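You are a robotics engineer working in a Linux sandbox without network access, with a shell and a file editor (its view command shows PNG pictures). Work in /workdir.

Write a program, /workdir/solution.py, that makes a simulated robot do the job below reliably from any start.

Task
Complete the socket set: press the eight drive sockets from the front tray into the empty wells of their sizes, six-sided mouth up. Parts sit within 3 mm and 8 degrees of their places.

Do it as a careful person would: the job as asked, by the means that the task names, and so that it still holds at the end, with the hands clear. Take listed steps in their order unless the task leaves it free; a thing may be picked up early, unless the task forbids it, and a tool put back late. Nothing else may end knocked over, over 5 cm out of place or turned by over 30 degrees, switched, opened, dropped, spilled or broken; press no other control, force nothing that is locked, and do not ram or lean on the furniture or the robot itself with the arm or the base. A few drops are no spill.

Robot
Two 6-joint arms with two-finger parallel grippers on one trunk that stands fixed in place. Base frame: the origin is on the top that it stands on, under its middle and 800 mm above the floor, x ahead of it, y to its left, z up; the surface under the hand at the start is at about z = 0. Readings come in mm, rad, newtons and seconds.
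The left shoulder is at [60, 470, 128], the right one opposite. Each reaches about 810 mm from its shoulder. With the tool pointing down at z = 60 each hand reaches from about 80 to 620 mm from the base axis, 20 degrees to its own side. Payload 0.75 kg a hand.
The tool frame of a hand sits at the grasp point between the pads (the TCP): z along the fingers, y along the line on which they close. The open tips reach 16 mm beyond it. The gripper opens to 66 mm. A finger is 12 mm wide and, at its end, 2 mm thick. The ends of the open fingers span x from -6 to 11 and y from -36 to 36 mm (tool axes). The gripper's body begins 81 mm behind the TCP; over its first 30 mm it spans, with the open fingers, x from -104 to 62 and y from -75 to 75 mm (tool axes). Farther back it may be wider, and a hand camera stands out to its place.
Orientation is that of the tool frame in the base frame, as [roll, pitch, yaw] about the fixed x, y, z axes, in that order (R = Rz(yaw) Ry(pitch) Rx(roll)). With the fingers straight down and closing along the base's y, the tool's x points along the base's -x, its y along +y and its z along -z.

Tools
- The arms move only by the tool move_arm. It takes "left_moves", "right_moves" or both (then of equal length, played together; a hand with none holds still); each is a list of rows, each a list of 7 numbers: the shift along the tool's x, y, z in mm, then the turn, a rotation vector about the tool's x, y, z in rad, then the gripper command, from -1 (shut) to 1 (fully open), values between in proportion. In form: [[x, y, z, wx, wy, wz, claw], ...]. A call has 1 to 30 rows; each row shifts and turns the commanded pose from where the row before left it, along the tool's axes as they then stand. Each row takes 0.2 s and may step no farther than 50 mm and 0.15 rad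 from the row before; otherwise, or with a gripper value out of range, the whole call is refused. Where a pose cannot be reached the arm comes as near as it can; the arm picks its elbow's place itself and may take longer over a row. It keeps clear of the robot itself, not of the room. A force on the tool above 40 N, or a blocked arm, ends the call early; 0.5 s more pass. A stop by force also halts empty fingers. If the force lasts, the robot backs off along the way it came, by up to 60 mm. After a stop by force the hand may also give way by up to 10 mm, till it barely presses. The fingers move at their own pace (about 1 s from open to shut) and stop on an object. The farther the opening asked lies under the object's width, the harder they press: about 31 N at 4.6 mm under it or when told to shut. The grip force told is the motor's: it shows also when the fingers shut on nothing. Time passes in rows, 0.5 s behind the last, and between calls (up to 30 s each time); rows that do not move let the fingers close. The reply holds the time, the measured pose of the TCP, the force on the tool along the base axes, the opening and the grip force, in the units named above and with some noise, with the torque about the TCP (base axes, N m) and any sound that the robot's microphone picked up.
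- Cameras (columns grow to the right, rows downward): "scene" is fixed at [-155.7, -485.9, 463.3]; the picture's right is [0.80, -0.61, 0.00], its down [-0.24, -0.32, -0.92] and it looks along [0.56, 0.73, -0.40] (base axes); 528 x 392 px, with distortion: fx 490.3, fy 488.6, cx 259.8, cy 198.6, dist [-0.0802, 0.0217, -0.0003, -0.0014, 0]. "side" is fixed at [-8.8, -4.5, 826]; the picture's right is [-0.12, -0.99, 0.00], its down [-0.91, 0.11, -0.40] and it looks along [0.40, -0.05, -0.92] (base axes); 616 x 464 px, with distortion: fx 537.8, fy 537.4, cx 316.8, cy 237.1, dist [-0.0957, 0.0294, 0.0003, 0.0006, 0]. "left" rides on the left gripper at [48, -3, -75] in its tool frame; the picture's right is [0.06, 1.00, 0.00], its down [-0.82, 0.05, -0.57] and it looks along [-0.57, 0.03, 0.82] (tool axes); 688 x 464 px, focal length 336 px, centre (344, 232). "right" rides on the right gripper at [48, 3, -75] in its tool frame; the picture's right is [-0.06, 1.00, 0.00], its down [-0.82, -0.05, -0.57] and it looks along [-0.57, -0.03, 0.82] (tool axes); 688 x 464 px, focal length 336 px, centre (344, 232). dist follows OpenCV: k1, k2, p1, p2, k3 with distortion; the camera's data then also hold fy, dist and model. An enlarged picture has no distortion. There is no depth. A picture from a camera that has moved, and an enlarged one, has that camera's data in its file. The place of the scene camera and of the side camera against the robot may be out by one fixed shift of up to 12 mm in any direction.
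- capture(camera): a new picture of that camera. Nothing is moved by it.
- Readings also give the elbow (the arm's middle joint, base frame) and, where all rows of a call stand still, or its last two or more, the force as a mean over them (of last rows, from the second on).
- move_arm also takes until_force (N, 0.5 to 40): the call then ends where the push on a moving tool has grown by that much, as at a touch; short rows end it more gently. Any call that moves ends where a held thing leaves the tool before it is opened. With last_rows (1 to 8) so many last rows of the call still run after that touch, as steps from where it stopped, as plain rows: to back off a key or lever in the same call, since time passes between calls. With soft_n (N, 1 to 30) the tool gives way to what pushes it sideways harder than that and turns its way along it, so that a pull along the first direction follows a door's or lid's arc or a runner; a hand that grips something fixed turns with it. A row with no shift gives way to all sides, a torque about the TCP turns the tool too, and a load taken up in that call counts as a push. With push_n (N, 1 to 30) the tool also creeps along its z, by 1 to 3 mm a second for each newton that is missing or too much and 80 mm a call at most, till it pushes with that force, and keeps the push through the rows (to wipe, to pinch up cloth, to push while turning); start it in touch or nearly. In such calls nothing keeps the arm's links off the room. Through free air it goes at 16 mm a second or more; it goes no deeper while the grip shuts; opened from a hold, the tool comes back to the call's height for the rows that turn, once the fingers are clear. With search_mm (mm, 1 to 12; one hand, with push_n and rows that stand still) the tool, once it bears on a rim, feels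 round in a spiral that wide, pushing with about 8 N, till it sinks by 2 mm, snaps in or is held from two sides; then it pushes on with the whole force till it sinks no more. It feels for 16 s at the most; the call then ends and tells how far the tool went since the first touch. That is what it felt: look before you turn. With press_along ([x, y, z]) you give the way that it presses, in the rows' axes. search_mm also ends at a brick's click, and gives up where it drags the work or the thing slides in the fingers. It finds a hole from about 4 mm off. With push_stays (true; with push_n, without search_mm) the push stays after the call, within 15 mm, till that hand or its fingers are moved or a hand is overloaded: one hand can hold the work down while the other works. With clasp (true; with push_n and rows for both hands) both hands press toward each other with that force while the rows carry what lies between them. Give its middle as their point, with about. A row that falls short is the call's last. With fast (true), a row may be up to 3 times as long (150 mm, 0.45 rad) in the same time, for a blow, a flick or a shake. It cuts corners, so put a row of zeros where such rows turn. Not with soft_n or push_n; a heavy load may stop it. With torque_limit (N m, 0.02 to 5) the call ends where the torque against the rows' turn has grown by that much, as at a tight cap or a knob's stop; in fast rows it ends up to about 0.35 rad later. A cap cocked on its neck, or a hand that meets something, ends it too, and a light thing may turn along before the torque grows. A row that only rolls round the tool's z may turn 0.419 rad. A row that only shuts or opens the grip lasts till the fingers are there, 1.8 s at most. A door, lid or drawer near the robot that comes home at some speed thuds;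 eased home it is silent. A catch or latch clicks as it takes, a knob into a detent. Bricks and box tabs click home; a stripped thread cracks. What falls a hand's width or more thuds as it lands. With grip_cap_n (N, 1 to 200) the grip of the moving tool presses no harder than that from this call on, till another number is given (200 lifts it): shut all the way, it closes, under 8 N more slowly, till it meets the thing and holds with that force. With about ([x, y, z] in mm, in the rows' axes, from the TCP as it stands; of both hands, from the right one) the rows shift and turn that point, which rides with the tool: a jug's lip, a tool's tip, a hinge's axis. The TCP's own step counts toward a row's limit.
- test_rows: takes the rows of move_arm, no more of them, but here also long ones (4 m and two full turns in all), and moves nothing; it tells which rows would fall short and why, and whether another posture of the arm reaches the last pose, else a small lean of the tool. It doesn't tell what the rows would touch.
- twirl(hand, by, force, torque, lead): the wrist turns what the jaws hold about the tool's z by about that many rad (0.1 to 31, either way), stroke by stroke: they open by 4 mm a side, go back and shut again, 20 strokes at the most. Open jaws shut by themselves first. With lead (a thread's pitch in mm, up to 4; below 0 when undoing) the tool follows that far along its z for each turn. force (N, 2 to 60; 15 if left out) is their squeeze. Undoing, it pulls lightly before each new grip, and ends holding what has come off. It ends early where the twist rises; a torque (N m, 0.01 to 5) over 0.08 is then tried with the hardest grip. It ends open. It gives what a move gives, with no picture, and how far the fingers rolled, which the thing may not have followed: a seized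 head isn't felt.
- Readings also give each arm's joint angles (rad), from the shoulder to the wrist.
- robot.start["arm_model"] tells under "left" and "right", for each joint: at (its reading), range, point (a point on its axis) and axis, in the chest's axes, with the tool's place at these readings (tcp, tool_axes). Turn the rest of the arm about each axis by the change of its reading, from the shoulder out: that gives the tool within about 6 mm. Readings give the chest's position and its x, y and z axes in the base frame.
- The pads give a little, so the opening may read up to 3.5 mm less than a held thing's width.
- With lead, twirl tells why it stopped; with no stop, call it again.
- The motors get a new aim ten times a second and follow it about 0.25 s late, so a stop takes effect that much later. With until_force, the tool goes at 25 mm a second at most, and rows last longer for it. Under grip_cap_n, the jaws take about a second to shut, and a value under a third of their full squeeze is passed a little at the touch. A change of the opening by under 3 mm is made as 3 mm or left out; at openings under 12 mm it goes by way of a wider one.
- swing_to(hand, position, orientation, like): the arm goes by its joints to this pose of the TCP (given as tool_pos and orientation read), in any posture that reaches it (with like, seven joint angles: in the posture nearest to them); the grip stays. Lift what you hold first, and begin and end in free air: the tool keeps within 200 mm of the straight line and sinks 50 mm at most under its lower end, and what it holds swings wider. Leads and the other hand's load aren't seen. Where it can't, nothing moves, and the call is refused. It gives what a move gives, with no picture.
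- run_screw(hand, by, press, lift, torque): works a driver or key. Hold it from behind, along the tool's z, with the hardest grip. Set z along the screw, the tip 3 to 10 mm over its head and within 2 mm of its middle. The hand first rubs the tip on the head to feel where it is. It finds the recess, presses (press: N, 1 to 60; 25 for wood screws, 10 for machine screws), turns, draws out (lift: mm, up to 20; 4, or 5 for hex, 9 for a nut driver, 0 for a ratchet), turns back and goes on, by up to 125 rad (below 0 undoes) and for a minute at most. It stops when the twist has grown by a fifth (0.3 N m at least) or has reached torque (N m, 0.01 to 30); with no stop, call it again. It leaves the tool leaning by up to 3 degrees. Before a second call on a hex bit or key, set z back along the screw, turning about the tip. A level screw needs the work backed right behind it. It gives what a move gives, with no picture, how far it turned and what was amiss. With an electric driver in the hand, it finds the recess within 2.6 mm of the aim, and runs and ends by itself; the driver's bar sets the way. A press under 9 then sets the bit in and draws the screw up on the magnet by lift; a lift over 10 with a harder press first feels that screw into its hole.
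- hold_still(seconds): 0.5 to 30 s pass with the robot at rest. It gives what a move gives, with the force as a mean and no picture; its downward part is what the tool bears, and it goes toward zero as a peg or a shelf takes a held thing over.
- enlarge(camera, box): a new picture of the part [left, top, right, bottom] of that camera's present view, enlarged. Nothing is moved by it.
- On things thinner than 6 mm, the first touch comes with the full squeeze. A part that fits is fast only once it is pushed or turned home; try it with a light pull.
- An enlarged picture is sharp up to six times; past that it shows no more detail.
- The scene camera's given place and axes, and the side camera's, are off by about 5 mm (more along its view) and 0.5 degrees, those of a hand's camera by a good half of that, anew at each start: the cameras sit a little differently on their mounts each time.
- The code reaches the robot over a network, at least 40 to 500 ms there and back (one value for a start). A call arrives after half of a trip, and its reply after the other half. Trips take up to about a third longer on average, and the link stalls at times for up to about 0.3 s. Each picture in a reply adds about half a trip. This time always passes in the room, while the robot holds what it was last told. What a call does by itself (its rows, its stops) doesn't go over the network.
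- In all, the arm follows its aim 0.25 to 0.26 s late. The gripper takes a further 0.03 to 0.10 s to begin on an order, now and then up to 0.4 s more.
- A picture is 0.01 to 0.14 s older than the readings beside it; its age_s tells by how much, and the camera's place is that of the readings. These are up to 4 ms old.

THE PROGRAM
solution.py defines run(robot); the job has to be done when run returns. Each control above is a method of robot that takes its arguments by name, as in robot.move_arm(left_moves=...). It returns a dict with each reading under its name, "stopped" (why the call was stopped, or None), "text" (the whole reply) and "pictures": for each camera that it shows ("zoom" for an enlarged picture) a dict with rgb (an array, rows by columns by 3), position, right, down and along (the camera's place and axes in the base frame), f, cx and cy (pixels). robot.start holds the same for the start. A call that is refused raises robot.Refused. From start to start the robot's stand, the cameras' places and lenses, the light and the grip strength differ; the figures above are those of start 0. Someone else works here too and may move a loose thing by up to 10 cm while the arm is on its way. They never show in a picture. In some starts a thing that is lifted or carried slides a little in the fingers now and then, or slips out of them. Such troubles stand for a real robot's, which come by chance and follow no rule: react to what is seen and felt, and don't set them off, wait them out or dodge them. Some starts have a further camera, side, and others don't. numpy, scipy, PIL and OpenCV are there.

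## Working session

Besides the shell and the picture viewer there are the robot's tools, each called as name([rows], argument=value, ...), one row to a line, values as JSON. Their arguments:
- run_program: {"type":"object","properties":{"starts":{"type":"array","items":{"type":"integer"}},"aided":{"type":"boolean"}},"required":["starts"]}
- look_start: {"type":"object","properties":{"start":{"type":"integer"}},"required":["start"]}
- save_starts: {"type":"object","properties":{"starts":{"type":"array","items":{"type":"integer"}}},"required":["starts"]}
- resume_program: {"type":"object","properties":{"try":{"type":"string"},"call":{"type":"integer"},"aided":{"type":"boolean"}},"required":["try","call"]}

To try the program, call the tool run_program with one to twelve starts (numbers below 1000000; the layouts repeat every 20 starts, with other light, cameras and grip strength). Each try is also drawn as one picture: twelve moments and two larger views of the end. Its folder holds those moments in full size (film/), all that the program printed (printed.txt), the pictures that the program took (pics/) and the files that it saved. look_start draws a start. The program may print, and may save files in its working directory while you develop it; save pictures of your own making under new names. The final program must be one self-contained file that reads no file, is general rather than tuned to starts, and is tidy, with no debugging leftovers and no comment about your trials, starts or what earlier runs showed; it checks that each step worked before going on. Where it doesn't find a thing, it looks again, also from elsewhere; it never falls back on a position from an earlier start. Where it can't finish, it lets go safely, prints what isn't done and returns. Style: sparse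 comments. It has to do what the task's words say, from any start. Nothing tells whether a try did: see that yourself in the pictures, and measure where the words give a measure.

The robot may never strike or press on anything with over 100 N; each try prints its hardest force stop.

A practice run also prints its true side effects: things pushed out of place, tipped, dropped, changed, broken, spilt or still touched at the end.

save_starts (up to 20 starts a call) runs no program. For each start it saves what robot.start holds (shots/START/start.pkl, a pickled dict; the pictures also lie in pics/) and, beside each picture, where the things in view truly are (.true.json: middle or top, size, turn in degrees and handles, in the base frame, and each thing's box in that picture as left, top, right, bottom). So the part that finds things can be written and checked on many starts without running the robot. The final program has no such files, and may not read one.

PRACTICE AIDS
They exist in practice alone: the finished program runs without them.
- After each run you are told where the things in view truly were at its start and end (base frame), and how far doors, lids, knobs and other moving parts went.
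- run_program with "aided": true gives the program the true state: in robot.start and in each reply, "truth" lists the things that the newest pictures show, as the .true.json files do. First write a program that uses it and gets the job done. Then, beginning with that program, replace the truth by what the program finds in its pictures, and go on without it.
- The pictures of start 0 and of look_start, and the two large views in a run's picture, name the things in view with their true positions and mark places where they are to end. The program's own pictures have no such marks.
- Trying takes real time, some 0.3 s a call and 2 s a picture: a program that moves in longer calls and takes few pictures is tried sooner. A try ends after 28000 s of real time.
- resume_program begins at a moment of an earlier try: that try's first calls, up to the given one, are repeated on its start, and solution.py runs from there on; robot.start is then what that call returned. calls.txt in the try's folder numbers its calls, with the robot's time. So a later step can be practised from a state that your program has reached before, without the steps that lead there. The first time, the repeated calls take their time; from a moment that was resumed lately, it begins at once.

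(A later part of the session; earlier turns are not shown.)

```bash
cd /workdir && ls && ls dev && wc -l src/*.py && cat src/a_head.py src/b_vision.py
```

```text
__pycache__
dev
pics
runs
shots
solution.py
src
start0
v
base.py
cs.py
d1.pkl
d2.pkl
d9.pkl
drop.py
e1.py
e2.py
e3.py
e4.py
e5.py
e6.py
exp1.py
exp2.py
exp3.py
exp4.py
exp5.py
exp6.py
exp7.py
exp8.py
exp9.py
fake.py
final.sh
full.py
h1.pkl
hook.py
kin.py
lab.py
mk.sh
rp.py
sheet.py
snap.py
src_025
src_026
src_033
src_037
src_old1
t1.py
t2.py
t3.py
t4.py
t5.py
t6.py
topple.py
tr.sh
tr2.sh
u1.py
u10.py
u11.py
u12.py
u13.py
u14.py
u15.py
u2.py
u3.py
u4.py
u5.py
u6.py
u7.py
u8.py
u9.py
vis.py
w1.py
w2.py
w3.py
w4.py
w5.py
w6.py
w7.py
w8.py
w9.py
x1.py
y1.py
y2.py
y3.py
y4.py
y5.py
z1.py
z10.py
z11.py
z2.py
z3.py
z4.py
z5.py
z6.py
z7.py
z8.py
z9.py
  123 src/a_head.py
  222 src/b_vision.py
  242 src/c_arm.py
  183 src/d_map.py
  158 src/e_case.py
  131 src/f_hold.py
  489 src/g_job.py
 1548 total
"""Completes a socket set: each loose socket of the tray is pressed into the empty well of its size.

The bright rims of the sockets serve as landmarks. One adjustment over all hand-camera pictures gives
their places and each arm's errors; wells, grasps and the held socket are measured against that map.
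Lengths are in mm, angles in rad.
"""
import copy
from types import SimpleNamespace

import cv2
import numpy as np
from scipy import sparse
from scipy.linalg import cho_factor, cho_solve
from scipy.ndimage import gaussian_filter1d, map_coordinates
from scipy.optimize import linear_sum_assignment
from scipy.spatial.transform import Rotation

TOP = 38.0                      # the map's datum: level of the seated sockets' rims
DECK = TOP - 11.0               # level of the wells' mouths
FLOOR = TOP - 30.4              # level of the tray's floor
TRAY = np.array([47.0, 187.0])  # half sizes of that floor
TIP = 16.0                      # fingertips beyond the TCP
OPEN = 66.0
UP = np.array([0.0, 0.0, 1.0])


class Trouble(Exception):
    pass


# ---------------------------------------------------------------- geometry

def unit(v):
    return v / np.linalg.norm(v, axis=-1, keepdims=True)


def norm(v):
    return float(np.linalg.norm(v))


def turn(w):
    return cv2.Rodrigues(np.asarray(w, float))[0]


def turn_of(R):
    return Rotation.from_matrix(R).as_rotvec()


def turn_onto(a, b):
    w = np.cross(a, b)
    return turn(w * np.arctan2(norm(w), a @ b) / max(norm(w), 1e-12))


def plane_axes(n):
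    a = unit(np.cross(n, [0.0, 1.0, 0.0] if abs(n[1]) < 0.9 else [1.0, 0.0, 0.0]))
    return a, np.cross(n, a)


def at_level(p, z):
    return np.array([p[0], p[1], z], float)


def level_way(angle):
    return np.array([np.cos(angle), np.sin(angle), 0.0])


def angle_of(way):
    return np.arctan2(way[1], way[0])


def either_way(angle, near):
    """That angle or its opposite, whichever lies within a quarter turn of near."""
    return near + (angle - near + np.pi / 2) % np.pi - np.pi / 2


def grid(*steps):
    return np.stack(np.meshgrid(*steps, indexing='ij'), -1).reshape(-1, len(steps))


def attitude(yaw=0.0, pitch=0.0, roll=0.0):
    """Fingers down, the camera looking towards yaw; pitch swings the fingers that way, roll to the left of it."""
    return turn([0, 0, yaw]) @ turn([roll, 0, 0]) @ turn([0, -pitch, 0]) @ np.diag([-1.0, 1.0, -1.0])


class Chain:
    def __init__(self, model, chest):
        self.keep = [i for i, a in enumerate(model['axis']) if norm(a) > 0.5]
        self.at = np.array(model['at'])[self.keep]
        self.range = np.array(model['range'])[self.keep]
        self.points = np.array(model['point'])[self.keep] + chest
        self.axes = unit(np.array(model['axis'])[self.keep])
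        self.tcp = np.array(model['tcp']) + chest
        self.tool = Rotation.from_matrix(np.array(model['tool_axes']).T).as_matrix()
        self.span = norm(self.points[2] - self.points[1]) + norm(self.points[4] - self.points[2])
        self.wrist = self.tool.T @ (self.points[4] - self.tcp)

    def forward(self, q):
        R, t, points, axes = np.eye(3), np.zeros(3), [], []
        for p, a, d in zip(self.points, self.axes, q - self.at):
            points.append(R @ p + t)
            axes.append(R @ a)
            S = turn(a * d)
            R, t = R @ S, t + R @ (p - S @ p)
        return R @ self.tcp + t, R @ self.tool, np.array(points), np.array(axes)

    def inverse(self, p, R, q, hold=0.0):
        """Joint angles for a pose, starting from q; hold weighs q as a measurement of its own."""
        first, q = np.array(q, float), np.array(q, float)
        for _ in range(40):
            p0, R0, points, axes = self.forward(q)
            J = np.vstack([np.cross(axes, p0 - points).T, 200 * axes.T])
            e = np.r_[p - p0, 200 * turn_of(R @ R0.T)]
            d = np.linalg.solve(J.T @ J + (4 + hold ** 2) * np.eye(6), J.T @ e + hold ** 2 * (first - q))
            q += d * min(1.0, 0.3 / max(np.abs(d).max(), 1e-9))
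            if np.abs(d).max() < 1e-6:
                break
        return q

    def stretch(self, p, R):
        """Share of the full reach that a pose takes."""
        return norm(p + R @ self.wrist - self.points[1]) / self.span


# ---------------------------------------------------------------- pictures

class View:
    """A picture with the pose of its camera: place C, and axes R (right, down, along)."""

    def __init__(self, pic):
        self.gray = pic['rgb'].astype(np.float32).mean(axis=2)
        self.cache = {}
        self.f, self.c = pic['f'], np.array([pic['cx'], pic['cy']]) - 0.5
        self.C = np.array(pic['position'], float)
        self.R = Rotation.from_matrix(np.column_stack([pic['right'], pic['down'], pic['along']])).as_matrix()

    def blurred(self, sigma):
        sigma = max(round(sigma * 2) / 2, 0.5)
        if sigma not in self.cache:
            self.cache[sigma] = cv2.GaussianBlur(self.gray, (0, 0), sigma)
        return self.cache[sigma]

    def posed(self, C, R):
        other = copy.copy(self)
        other.C, other.R = C, R
        return other

    def project(self, P):
        q = (P - self.C) @ self.R
        return q[..., :2] / np.maximum(q[..., 2:], 1e-3) * self.f + self.c

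    def shows(self, P, margin):
        uv = self.project(P)
        return ((uv > margin) & (uv < np.array(self.gray.shape[::-1]) - margin)).all(-1)

    def sample(self, P, image=None):
        uv = self.project(P)
        return map_coordinates(self.gray if image is None else image, [uv[..., 1], uv[..., 0]], order=1, cval=np.nan)

    def rays(self, P):
        return unit((P - self.C) @ self.R)

    def on_plane(self, rays, point, normal=UP):
        d = rays @ self.R.T
        return self.C + d * (((point - self.C) @ normal) / (d @ normal))[..., None]

    def flatten(self, z, lo, hi, scale, image=None):
        """Picture of the level plane at z; its rows run along x, its columns along y."""
        n = np.ceil((np.asarray(hi) - lo) * scale).astype(int)
        K = np.array([[self.f, 0, self.c[0]], [0, self.f, self.c[1]], [0, 0, 1]])
        M = np.column_stack([[0, 1 / scale, 0], [1 / scale, 0, 0], at_level(lo, z) - self.C])
        return cv2.warpPerspective(self.gray if image is None else image, K @ self.R.T @ M, (n[1], n[0]),
                                   flags=cv2.INTER_LINEAR | cv2.WARP_INVERSE_MAP)


def fit_oval(ang, rad, ok):
    A = np.column_stack([np.ones_like(ang), np.cos(ang), np.sin(ang), np.cos(2 * ang), np.sin(2 * ang)])
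    w = ok.astype(float)
    for soft in (1.0, 0.5, 0.3, 0.2, 0.15, 0.15):
        c = np.linalg.solve(A.T @ (A * w[:, None]) + np.diag([1e-9, 1e-3, 1e-3, 0.3, 0.3]), A.T @ (w * rad))
        res = rad - A @ c
        w = ok / (1 + (res / soft) ** 2) ** 2
    return c, res


def peaks(g, mask):
    """For each row: the place (to a fraction of a sample) and the height of its highest peak."""
    g = np.where(mask & np.isfinite(g), g, -1e9)
    i = np.clip(g.argmax(axis=1), 1, g.shape[1] - 2)
    k = np.arange(len(g))
    a, b, c = g[k, i - 1], g[k, i], g[k, i + 1]
    good = (a > -1e8) & (c > -1e8) & (b >= a) & (b >= c)
    return i + np.where(good, 0.5 * (a - c) / np.minimum(a - 2 * b + c, -1e-9), 0), np.where(good, b, 0)


class Rim(SimpleNamespace):
    """A socket's bright rim as traced in one picture."""


def trace_rim(view, centre, radius, normal=UP, reach=1.6, n=48):
    a, b = plane_axes(normal)
    ang = np.arange(n) * 2 * np.pi / n
    dirs = np.cos(ang)[:, None] * a + np.sin(ang)[:, None] * b
    centre = np.array(centre, float)
    px = norm(centre - view.C) / view.f
    step, oval = 0.08, np.zeros(n)
    off = np.arange(-5.0, 3.5, step)
    for window in (reach, 0.9, 0.6):
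        r = np.maximum((radius + oval)[:, None] + off, 0)
        profile = view.sample(centre + dirs[:, None] * r[..., None])
        g = gaussian_filter1d(profile, max(0.6 * px, 0.12) / step, axis=1, order=1) / step
        i, fall = peaks(-g, np.abs(off) <= window)
        out = off[0] + i * step
        top = np.nan_to_num(profile[np.arange(n), np.clip(i - 0.8 / step, 0, len(off) - 1).astype(int)])
        ok = (fall > max(15, 0.3 * np.percentile(fall, 80))) & (top > 0.5 * np.percentile(top, 80))
        if ok.sum() < 0.35 * n:
            return None
        outer = radius + oval + out
        c, res = fit_oval(ang, outer, ok)
        origin, centre = centre, centre + c[1] * a + c[2] * b
        radius, oval = c[0], c[3] * np.cos(2 * ang) + c[4] * np.sin(2 * ang)
        if not 4 < radius < 19:
            return None
    tol = max(0.12, 0.45 * px)
    ok &= np.abs(res) < tol
    j, rise = peaks(g, (off < out[:, None] - 0.7) & (off > out[:, None] - 3.6))
    width = (i - j) * step
    both = ok & (rise > 0.35 * fall)
    wall = np.median(width[both]) if both.any() else 1.5
    both &= np.abs(width - wall) < 2 * tol
    line = origin + dirs * (outer - np.where(both, width, wall) / 2)[:, None]
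    return Rim(centre=centre, outer=radius, mid=radius - wall / 2, wall=wall, cover=ok.mean(), both=both.mean(),
               oval=np.hypot(c[3], c[4]) / radius, bright=np.median(top[ok]), rays=view.rays(line[ok]),
               middle=view.rays(centre))


def ring_kernel(r):
    k = int(r + 3)
    y, x = np.mgrid[-k:k + 1, -k:k + 1]
    kernel = np.clip(1.2 - np.abs(np.hypot(x, y) - r), 0, 1).astype(np.float32)
    return kernel / kernel.sum()


def find_rims(view, z, reach=290.0, scale=1.6):
    """All level rims near height z, within reach of the camera."""
    h, w = view.gray.shape
    pixels = grid(np.linspace(0, w, 13), np.linspace(0, h, 13))
    d = unit(np.column_stack([(pixels - view.c) / view.f, np.ones(len(pixels))])) @ view.R.T
    P = view.C + d * np.minimum((view.C[2] - z) / np.maximum(-d[:, 2], 1e-3), reach)[:, None]
    lo, hi = P[:, :2].min(0), P[:, :2].max(0)
    blur = max(0.3, 0.3 * view.f / (view.C[2] - z) / scale)
    flat = view.flatten(z, lo, hi, scale, cv2.GaussianBlur(view.gray, (0, 0), blur))
    ridge = cv2.morphologyEx(flat, cv2.MORPH_TOPHAT, cv2.getStructuringElement(cv2.MORPH_ELLIPSE, (9, 9)))
    ridge = np.clip((ridge - 12) / 45, 0, 1)
    radii = np.arange(4.2, 18.5, 0.6)
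    cover = np.array([cv2.filter2D(ridge, -1, ring_kernel(r * scale), borderType=cv2.BORDER_CONSTANT) for r in radii])
    score = cover[:-4] - 0.7 * cover[4:]
    best, which = score.max(0), score.argmax(0)
    ii, jj = np.nonzero((best == cv2.dilate(best, np.ones((7, 7)))) & (best > 0.33))
    found = []
    for k in np.argsort(-best[ii, jj])[:120]:
        i, j = ii[k], jj[k]
        c, r = at_level(lo + np.array([i, j]) / scale, z), radii[which[i, j]] + 0.9
        if norm(c - view.C) > reach or any(norm(c - o.centre) + r < o.outer + 2 for o in found):
            continue
        rim = trace_rim(view, c, r)
        if rim and rim.cover > 0.6 and rim.both > 0.3 and rim.oval < 0.12 and rim.bright > 110 and rim.outer > 4.7:
            found.append(rim)
    rims = []
    for rim in sorted(found, key=lambda o: -o.outer * o.cover ** 2):
        if all(norm(rim.centre - o.centre) > 0.8 * (o.outer + rim.outer) for o in rims):
            rims.append(rim)
    return rims


def rim_scores(view, radius, centres, normal, blur):
    """For each centre, the share of the circle that shows the outer edge of a bright rim, within about blur."""
    a, b = plane_axes(normal)
    ang = np.arange(48) * np.pi / 24
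    dirs = np.cos(ang)[:, None] * a + np.sin(ang)[:, None] * b
    image = view.blurred(0.5 * blur * view.f / norm(centres.mean(0) - view.C))
    inside, outside = (view.sample(centres[:, None] + r * dirs, image) for r in (radius - blur, radius + blur))
    return np.tanh(np.nan_to_num(np.maximum(inside - outside, -10)) / 70).mean(1)


def image_slopes(view, sigma):
    image = cv2.GaussianBlur(np.log(view.gray + 25), (0, 0), sigma)
    return [g * sigma for g in np.gradient(image)[::-1]]


def edge_strength(slopes, uv, along):
    """From 0 to 1: how clearly the picture has an edge, bright on either side, at these pixels and that way."""
    t = unit(along)
    gx, gy = (map_coordinates(g, [uv[..., 1], uv[..., 0]], order=1) for g in slopes)
    edge = np.abs(gx * t[..., 1] - gy * t[..., 0]) - 2 * np.abs(gx * t[..., 0] + gy * t[..., 1])
    return np.tanh(np.maximum(edge, 0) / 0.06)


def circle_scores(view, slopes, radius, centres, normal):
    ang = np.arange(48) * np.pi / 24
    uv = view.project(centres[..., None, :] + radius * np.column_stack([np.cos(ang), np.sin(ang)]) @ plane_axes(normal))
    return edge_strength(slopes, uv, np.roll(uv, 1, -2) - np.roll(uv, -1, -2)).mean(-1)


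# Outline of an open finger in the tool frame, for y > 0: upper edge, end, lower edge.
FINGER_EDGES = [((9.0, 33.0, 16.0), (14.0, 40.0, -5.3)), ((9.0, 33.0, 16.0), (-1.15, 33.0, 16.1)),
                ((-1.15, 33.0, 16.1), (-5.8, 33.0, -11.7))]


def camera_on_fingers(views, place, axes):
    """The camera's true place in the tool frame, from the dark outline of the open fingers."""
    still = views[0]
    image = cv2.GaussianBlur(np.log(np.percentile([v.gray for v in views], 75, axis=0) + 8), (0, 0), 0.7)

    def project(P, c):
        q = (P - c) @ axes
        return q[..., :2] / q[..., 2:] * still.f + still.c

    points, normals = [], []
    for side in (-1, 1):
        inside = project(np.array([4.0, 33.0 * side, 8.0]), place)
        for (a, b), (t0, t1) in zip(np.array(FINGER_EDGES) * [1, side, 1], ((0.15, 0.6), (0.2, 0.8), (0.1, 0.7))):
            u, v = project(np.array([a, b]), place)
            n = unit(np.array([u[1] - v[1], v[0] - u[0]]))
            points += [a + t * (b - a) for t in np.linspace(t0, t1, 10)]
            normals += [n * np.sign(n @ (u - inside))] * 10
    points, normals = np.array(points), np.array(normals)

    def value(uv):
        return map_coordinates(image, [uv[..., 1], uv[..., 0]], order=1, mode='nearest')

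    steps = np.arange(-12, 12.1, 0.75)
    shifts = np.array([[x, y, z] for x in steps for y in steps[6:-6] for z in steps])
    uv = project(points, (place + shifts)[:, None])
    best = place + shifts[np.minimum(value(uv + 3 * normals) - value(uv - 3 * normals), 0.8).sum(1).argmax()]
    off = np.arange(-6, 6.1, 0.25)
    for _ in range(4):
        uv = project(points, best)
        i, rise = peaks(np.gradient(np.exp(value(uv[:, None] + normals[:, None] * off[:, None])), axis=1), True)
        miss = off[0] + 0.25 * i
        J = np.column_stack([((project(points, best + 0.1 * e) - uv) * normals).sum(1) / 0.1 for e in np.eye(3)])
        w = (rise > 0) / (1 + (miss / 1.5) ** 2)
        best = best + np.linalg.solve(J.T @ (J * w[:, None]) + 1e-3 * np.eye(3), J.T @ (w * miss))
    return best if np.median(np.abs(miss)) < 1.0 else None
```

```bash
cd /workdir && cat src/c_arm.py src/d_map.py
```

```text
# ---------------------------------------------------------------- arms

# Spread of an arm's errors: joint zeros, gains, bends and sag; foot shift and tilt; camera shift and turn.
ERROR_SPREAD = np.concatenate([[0.04] * 6, [0.01] * 6, [0.006] * 6, [0.02] * 6,
                               [2.0, 2.0, 5.0], [0.004] * 3, [4.0] * 3, [0.005] * 3])
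MID_ANGLES = np.array([0.7, 0.4, 1.3, 0.0, 1.4, 0.7])
STRETCH = 0.96                                                  # share of the full reach that is used
SLACK = np.array([0.008, 0.016, 0.012, 0.004, 0.003, 0.006])    # usual width of the joints' friction bands
STEERING = [1, 3, 4]                                            # shoulder and wrist
WRIST_STIFFNESS = np.array([1.2e4, 3.5e4])                      # N mm / rad


def finger_points(width):
    """Points on the outer faces of the fingers' ends, in the tool frame."""
    return np.array([[4 + x * half, y * (width / 2 + 2 + 0.25 * (TIP - z)), z]
                     for z, half in ((TIP, 5), (8, 7.5), (0, 10), (-10, 14)) for x in (-1, 0, 1) for y in (-1, 1)])


class Arm:
    """Poses given to an arm are true poses of its fingers, in the map's frame."""

    def __init__(self, robot, side):
        start = robot.start
        self.robot, self.side, self.sign = robot, side, 1 if side == 'left' else -1
        self.chain = Chain(start['arm_model'][side], np.array(start['chest position']))
        view = View(start['pictures'][side])
        self.lens = self.chain.tool.T @ (view.C - self.chain.tcp)
        self.lens_axes = self.chain.tool.T @ view.R
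        self.optics = (view.f, view.c, view.gray.shape)
        self.true_lens = None
        self.errors = np.zeros(len(ERROR_SPREAD))
        self.fix = np.zeros(6)
        self.grip, self.parked, self.rested = 1.0, False, True
        self.drag, self.rub = {-1: 0.008, 1: 0.008}, 1.5
        self.read(start)
        self.resync()

    def read(self, reply):
        side = self.side
        R = Rotation.from_euler('xyz', reply[side + '_orientation']).as_matrix()
        q = np.array(reply[side + '_joint angles'])[self.chain.keep]
        self.q = self.chain.inverse(np.array(reply[side + '_tool_pos']), R, q, hold=200.0)
        self.width, self.squeeze = reply[side + '_grip_width'], reply[side + '_finger_force']
        self.force = np.array(reply[side + '_wrist_force'])
        self.reply = reply

    def resync(self):
        self.aim = self.q.copy()

    def camera(self, q, slopes=False):
        """True camera pose at the joint readings q, and its slopes against the arm's errors."""
        e = self.errors
        p, R, points, axes = self.chain.forward(q)
        weights = [((points[1] + points[2]) / 2, 1.0, 2), ((points[2] + points[4]) / 2, 0.8, 4), ((points[4] + p) / 2, 0.8, 6)]
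        load = sum(m * (np.cross(c - points, -UP) * axes).sum(1) * (np.arange(6) < n) for c, m, n in weights) / 500
        terms = np.array([np.ones(6), np.sin(q - MID_ANGLES), 2 * (1 - np.cos(q - MID_ANGLES)), load])
        p, R, points, axes = self.chain.forward(q + (terms * e[:24].reshape(4, 6)).sum(0))
        foot, B = self.chain.points[0], turn(e[27:30])
        C = p + R @ (self.lens + e[30:33])
        pose = foot + B @ (C - foot) + e[24:27], B @ R @ turn(e[33:36]) @ self.lens_axes
        if not slopes:
            return pose
        joint = np.vstack([np.cross(axes, C - points).T, axes.T])
        eye, zero = np.eye(3), np.zeros((3, 3))
        rest = np.block([[eye, np.cross(eye, C - foot).T, R, zero], [zero, eye, zero, R]])
        return (*pose, np.hstack([joint * t for t in terms] + [rest]))

    def mount(self):
        """The camera's place and axes in the frame of the fingers."""
        place = self.lens + self.errors[30:33] if self.true_lens is None else self.true_lens
        return place, turn(self.errors[33:36]) @ self.lens_axes

    def hand_under(self, C, Rc):
        place, axes = self.mount()
        return C - Rc @ axes.T @ place, Rc @ axes.T

    def pose(self, q=None):
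        C, Rc = self.camera(self.q if q is None else q)
        return self.hand_under(C + self.fix[:3], turn(self.fix[3:]) @ Rc)

    def angles(self, p, R, q=None):
        q = self.q if q is None else q
        for _ in range(3):
            (p1, R1), (p0, R0, _, _) = self.pose(q), self.chain.forward(q)
            q = self.chain.inverse(p + R @ R1.T @ (p0 - p1), R @ R1.T @ R0, q)
        return q

    def heading(self, p):
        return angle_of(p - self.chain.points[1])

    def stance(self, target, point, swing=0.0):
        """A pose that has a point of the hand at target: fingers down, leaning outwards only as reach demands."""
        yaw = self.heading(target)
        for lean in np.arange(0, 0.9, 0.03):
            R = attitude(yaw, lean) @ turn([0, 0, swing])
            if self.chain.stretch(target - R @ point, R) < STRETCH:
                break
        return target - R @ point, R

    def play(self, aims, rest):
        """Sends joint aims, one to a row."""
        rows, self.rested = [], not aims
        p0, R0 = self.chain.forward(self.aim)[:2]
        for q in aims:
            p1, R1 = self.chain.forward(q)[:2]
            w = turn_of(R0.T @ R1)
            n = int(max(norm(p1 - p0) / 48, norm(w) / 0.145)) + 1
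            for k in range(n):
                shift = (R0 @ turn(w * k / n)).T @ (p1 - p0) / n
                rows.append([*map(float, shift), *map(float, w / n), self.grip])
            p0, R0 = p1, R1
        rows += [[0.0] * 6 + [self.grip]] * rest
        for k in range(0, len(rows), 30):
            self.read(self.robot.move_arm(**{self.side + '_moves': rows[k:k + 30]}))
            if self.reply['stopped'] or 'out of reach' in self.reply['text']:
                self.resync()
                raise Trouble('a move fell short: %s' % (self.reply['stopped'] or 'out of reach'))
        if aims:
            self.aim = aims[-1]

    def travel(self, *poses, speed=30.0):
        """Straight lines through the poses, easing in and out of each."""
        aims, q = [], self.q
        lead = self.aim - self.q
        p0, R0 = self.pose()
        for p1, R1 in poses:
            w = turn_of(R1 @ R0.T)
            n = int(1.4 * max(norm(p1 - p0) / speed, norm(w) / 0.14)) + 2
            for k in range(1, n + 1):
                t = (1 - np.cos(np.pi * k / n)) / 2
                before, q = q, self.angles(p0 + t * (p1 - p0), turn(w * t) @ R0, q)
                lead = np.clip(lead + np.sign(q - before) * np.minimum(0.5 * SLACK, 3 * np.abs(q - before)), -0.35 * SLACK, 0.35 * SLACK)
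                aims.append(q + lead)
            p0, R0 = p1, R1
        self.play(aims, rest=1)

    def place_of(self, point):
        p, R = self.pose()
        return p + R @ point

    def slopes(self, point, q):
        """How a point of the hand moves with each joint."""
        p, R, points, axes = self.chain.forward(q)
        return np.cross(axes, p + R @ point - points).T

    def steered(self, point, goal, q):
        """The angles q, with shoulder and wrist alone changed so that a point of the hand is at goal."""
        q = q.copy()
        for _ in range(3):
            p, R = self.pose(q)
            q[STEERING] += np.linalg.solve(self.slopes(point, q)[:, STEERING], goal - p - R @ point)
        return q

    def above(self, point, goal, R, height):
        """The pose from which slide brings point down to goal, with the hand then at R."""
        return self.pose(self.steered(point, goal + height * UP, self.angles(goal - R @ point, R)))

    def push(self, dq, rows=2):
        """Moves the joints' aims on by dq."""
        self.play([self.aim + dq * k / rows for k in range(1, rows + 1)], rest=1)

    def settle(self, point, goal, R):
        """Brings a point of the hand to goal with all joints, and makes up for their friction."""
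        self.travel((goal - R @ point, R), speed=8.0)
        for _ in range(3):
            if norm(goal - self.place_of(point)) > 0.8:
                self.push(0.6 * (self.angles(goal - R @ point, R) - self.q))
        TRACE('      settled', self.place_of(point) - goal, self.force)

    def wrist_shift(self, point, shift, force=np.zeros(3)):
        """The turn of the wrist that shifts a point of the hand sideways and then bears on with a force."""
        J, dq = self.slopes(point, self.q)[:2, 3:5], np.zeros(6)
        dq[3:5] = np.linalg.solve(J, shift[:2]) + J.T @ force[:2] / WRIST_STIFFNESS
        return dq

    def slide(self, point, goal, step, feel=None, steer=0.6):
        """Leads a point of the hand up or down the vertical through goal. Tells whether it arrived.

        The joints stick and slip, so the shoulder alone gives the height and the light wrist steers.
        With feel (N) it ends where the hand is borne up by that much more than friction accounts for."""
        p = self.place_of(point)
        way = np.sign(goal[2] - p[2])
        sense = np.sign(way * self.slopes(point, self.q)[2, 1])
        for _ in range(40):
            left = (goal[2] - p[2]) * way
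            if left < step / 3:
                return True
            if feel and self.force[2] > self.rub + feel:
                return False
            dq = self.steered(point, p + way * min(step, left) * UP, self.q) - self.q
            dq[1] += sense * max(self.drag[sense] - 0.005 - (self.aim - self.q)[1] * sense, 0)
            self.push(dq + self.wrist_shift(point, steer * (goal - p)))
            before, p = p, self.place_of(point)
            moved = (p - before)[2] * way
            if not feel and way < 0 and moved < step / 4 and self.force[2] > self.rub + 6:
                raise Trouble('the hand met something on its way down')
            if not feel and moved > 0.5:
                self.drag[sense] += 0.5 * ((self.aim - self.q)[1] * sense - self.drag[sense])
            if not feel and way < 0 and moved > step / 2:
                self.rub = max(self.force[2], 0.9 * self.rub + 0.1 * self.force[2])
            TRACE('      z %.1f off %s rub %.1f' % (p[2], (p - goal)[:2].round(1), self.rub), self.force, (1e3 * (self.aim - self.q)).round())
        return False

    def stir(self, point, radius, force):
        """Leads a point of the hand round a growing spiral and back, against friction of up to that force."""
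        aims = []
        for k in range(1, 30):
            way = np.array([np.cos(0.6 * k), np.sin(0.6 * k), 0]) * min(0.25 + k / 33, k / 2, (29 - k) / 4)
            aims.append(self.aim + self.wrist_shift(point, radius * way, force * way))
        self.play(aims, rest=1)

    def reaches(self, p, R):
        q = self.angles(p, R)
        inside = (q > self.chain.range[:, 0] + 0.1).all() and (q < self.chain.range[:, 1] - 0.1).all()
        return inside and self.chain.stretch(p, R) < STRETCH and norm(self.pose(q)[0] - p) < 1

    def fingers(self, width):
        self.grip = float(np.clip(2 * width / OPEN - 1, -1, 1))
        self.play([], rest=1)

    def holds(self):
        return self.grip == -1 and self.width > 5

    def picture(self, around=None, zoom=2.0):
        """A picture with the camera pose that the error model expects; enlarged round a map point if given."""
        if not self.rested:
            self.play([], rest=1)
        if around is None:
            view = View(self.robot.capture(camera=self.side)['pictures'][self.side])
        else:
            f, c, (h, w) = self.optics
            C, Rc = self.camera(self.q)
            d = (around - C) @ Rc
            half = np.array([w, h]) / zoom / 2
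            middle = np.clip(d[:2] / d[2] * f + c, half, np.array([w, h]) - half)
            box = [int(round(x)) for x in (*(middle - half), *(middle + half))]
            view = View(self.robot.enlarge(camera=self.side, box=box)['pictures']['zoom'])
        view.arm, view.q = self, self.q
        view.C, view.R = self.camera(view.q)
        return view


# ---------------------------------------------------------------- the map

VIEW_SPREAD = np.array([0.25] * 3 + [0.002] * 3)    # what the error model leaves unexplained in a camera pose


class Mark:
    """A level socket rim: middle p and mid-line radius; its height is expected at level, give or take spread."""

    def __init__(self, p, mid, level=TOP - 1, spread=2.5):
        self.p, self.mid, self.level, self.spread = np.array(p, float), mid, level, spread
        self.seen = []
        self.present = True

    def shows_in(self, view):
        return any(v is view for v, _ in self.seen)

    @property
    def outer(self):
        return self.mid + float(np.median([rim.wall for _, rim in self.seen])) / 2


def rim_misfit(C, R, rays, middles, p, mid, f):
    """Misfits of rays to level circles, in units of their noise, with slopes for the camera and the circle."""
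    d, dm = (np.einsum('...ij,...j->...i', R, r) for r in (rays, middles))
    t = (p[..., 2] - C[..., 2]) / d[:, 2]
    spoke = unit(d[:, :2] / -d[:, 2:] - dm[..., :2] / -dm[..., 2:])
    m = np.column_stack([spoke, -(spoke * d[:, :2]).sum(1) / d[:, 2]])
    noise = t * np.hypot(0.25 / f, 0.0003) * np.linalg.norm(m, axis=1)
    r = (((C + d * t[:, None] - p)[:, :2] * spoke).sum(1) - mid) / noise
    m = m / noise[:, None] + np.outer(r / (t * d[:, 2]), UP)
    return r, np.column_stack([m, np.cross(d * t[:, None], m), -m, -1 / noise])


class Map:
    def __init__(self, arms):
        self.arms, self.views, self.marks = arms, [], []

    def add(self, view, pairs):
        if view not in self.views:
            self.views.append(view)
        for mark, rim in pairs:
            mark.seen.append((view, rim))
            if mark not in self.marks:
                self.marks.append(mark)

    def adjust(self, rounds=3):
        """Gauss-Newton over the arms' errors, the camera poses and the marks."""
        views, marks, ne = self.views, self.marks, len(ERROR_SPREAD)
        index = {view: i for i, view in enumerate(views)}
        sights = [(index[view], j, rim.middle, rim.rays[::2]) for j, mark in enumerate(marks) for view, rim in mark.seen]
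        if not sights:
            return
        rays = np.vstack([s[3] for s in sights])
        vi, mi, middles = (np.concatenate([[s[k]] * len(s[3]) for s in sights]) for k in range(3))
        v0 = ne * len(self.arms)
        m0 = v0 + 6 * len(views)
        size = m0 + 4 * len(marks)
        columns = np.hstack([v0 + 6 * vi[:, None] + np.arange(6), m0 + 4 * mi[:, None] + np.arange(4)])
        for k in range(rounds):
            r, J = rim_misfit(np.array([v.C for v in views])[vi], np.array([v.R for v in views])[vi], rays, middles,
                              np.array([m.p for m in marks])[mi], np.array([m.mid for m in marks])[mi],
                              np.array([v.f for v in views])[vi])
            soft = 1.5 * 3.0 ** max(rounds - 3 - k, 0)
            w = 1 / np.sqrt(1 + (r / soft) ** 2)
            J = sparse.csr_matrix(((J * w[:, None]).ravel(), columns.ravel(), np.arange(len(r) + 1) * 10), (len(r), size))
            H, g = (J.T @ J).toarray(), J.T @ (w * r)

            def tie(cols, slopes, misfit):
                H[np.ix_(cols, cols)] += slopes.T @ slopes
                g[cols] += slopes.T @ misfit

            for a, arm in enumerate(self.arms):
                tie(a * ne + np.arange(ne), np.diag(1 / ERROR_SPREAD), arm.errors / ERROR_SPREAD)
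                if arm.true_lens is not None:
                    tie(a * ne + np.arange(30, 33), np.eye(3), arm.lens + arm.errors[30:33] - arm.true_lens)
            for i, view in enumerate(views):
                C, R, slopes = view.arm.camera(view.q, slopes=True)
                cols = np.r_[self.arms.index(view.arm) * ne + np.arange(ne), v0 + 6 * i + np.arange(6)]
                tie(cols, np.hstack([-slopes, np.eye(6)]) / VIEW_SPREAD[:, None],
                    np.r_[view.C - C, turn_of(view.R @ R.T)] / VIEW_SPREAD)
            for j, mark in enumerate(marks):
                tie(m0 + 4 * j + np.arange(4), np.diag([0.01, 0.01, 1 / mark.spread, 0.01]),
                    np.array([0, 0, (mark.p[2] - mark.level) / mark.spread, 0]))
            step = -cho_solve(cho_factor(H), g)
            for arm, d in zip(self.arms, step[:v0].reshape(-1, ne)):
                arm.errors += d
            for view, d in zip(views, step[v0:m0].reshape(-1, 6)):
                view.C, view.R = view.C + d[:3], turn(d[3:]) @ view.R
            for mark, d in zip(marks, step[m0:].reshape(-1, 4)):
                mark.p, mark.mid = mark.p + d[:3], mark.mid + d[3]
        last = views[-1]
        C, R = last.arm.camera(last.q)
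        last.arm.fix = np.r_[last.C - C, turn_of(last.R @ R.T)]

    def weed(self):
        """Drops double marks, and the sightings that do not fit. Tells whether there were any of those."""
        dropped = False
        for mark in self.marks:
            misfit = [np.median(np.abs(rim_misfit(v.C, v.R, rim.rays, rim.middle, mark.p, mark.mid, v.f)[0])) for v, rim in mark.seen]
            if misfit and max(misfit) > 1.6:
                del mark.seen[int(np.argmax(misfit))]
                dropped = True
        kept = []
        for mark in sorted(self.marks, key=lambda m: -len(m.seen)):
            if mark.seen and not any(mark.present and m.present and norm(m.p - mark.p) < m.mid for m in kept):
                kept.append(mark)
        self.marks = kept
        return dropped

    def explore(self, view, doubt, within=lambda p: True):
        """Takes in a picture whose pose may be out by about doubt: finds its rims and ties them to known marks."""
        shown = [m for m in self.marks if m.shows_in(view)]
        known = [m for m in self.marks if m.present and m not in shown]
        rims = [rim for rim in find_rims(view, TOP - 1)
                if within(rim.centre) and all(norm(view.on_plane(rim.middle, m.p) - m.p) > m.mid for m in shown)]
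        fresh = [Mark(rim.centre, rim.mid) for rim in rims]
        self.add(view, zip(fresh, rims))
        self.adjust(4)
        for new, old in match_marks(fresh, known, doubt):
            old.seen += new.seen
            self.marks.remove(new)
        self.adjust(6)
        while self.weed():
            self.adjust(2)

    def retrace(self, view):
        """Looks for the known marks that a picture should show. Returns how far off each was found."""
        misses = []
        for mark in self.marks:
            if mark.present and view.shows(mark.p, -5) and norm(mark.p - view.C) < 300 and not mark.shows_in(view):
                rim = trace_rim(view, mark.p, mark.outer, reach=1.8)
                if (rim and rim.cover > 0.5 and rim.both > 0.3 and rim.oval < 0.04 and rim.bright > 90
                        and abs(rim.mid - mark.mid) < 0.25 + 0.02 * mark.mid and norm(rim.centre - mark.p) < 2.5):
                    self.add(view, [(mark, rim)])
                    misses.append(norm(rim.centre - mark.p))
        return misses

    def complete(self, views):
        for view in views:
            self.retrace(view)
        self.adjust(2)
        while self.weed():
            self.adjust(2)

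    def track(self, view):
        """Takes in a picture whose pose is nearly known. Returns the marks that it shows."""
        for _ in range(2):
            misses = self.retrace(view)
            if not misses:
                break
            self.adjust(4 if max(misses) > 0.8 else 2)
        if self.weed():
            self.adjust(2)
        return [m for m in self.marks if m.shows_in(view)]


def match_marks(fresh, known, doubt):
    """Pairs of marks that are the same rim, under the likeliest small shift, turn and scaling."""
    if not fresh or not known:
        return []
    a, b = (np.array([m.p[0] + 1j * m.p[1] for m in marks]) for marks in (fresh, known))
    ra, rb = (np.array([m.mid for m in marks]) for marks in (fresh, known))
    alike = np.abs(ra[:, None] - rb) < 0.35 + 0.004 * doubt * rb + 0.02 * rb
    best = (-np.inf, [])
    seeds = [(i, b[j] - a[i]) for i, j in zip(*np.nonzero(alike & (np.abs(a[:, None] - b) < 3 * doubt)))]
    for i, shift in seeds + [(0, 0j)]:
        moved, twist = a + shift, 0j
        for _ in range(3):
            gap = np.abs(moved[:, None] - b)
            near = np.where(alike, gap, 99.0).argmin(1)
            hit = np.where(alike, gap, 99.0).min(1) < 4.5
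            if hit.any():
                x, y = a[hit] - a[hit].mean(), b[near[hit]] - a[hit]
                shift = y.mean()
                twist = (np.conj(x) * (y - shift)).sum() / ((np.abs(x) ** 2).sum() + (250 / doubt) ** 2)
                moved = a + shift + twist * (a - a[hit].mean())
        clash = ~hit & (gap < ra[:, None] + rb).any(1)
        score = 3 * (1 - (np.abs(moved - b[near])[hit] / 6) ** 2).sum() - 2 * clash.sum() - abs(shift / doubt) ** 2
        if score > best[0]:
            best = (score, [(fresh[k], known[near[k]]) for k in np.nonzero(hit)[0]])
    return best[1]
```

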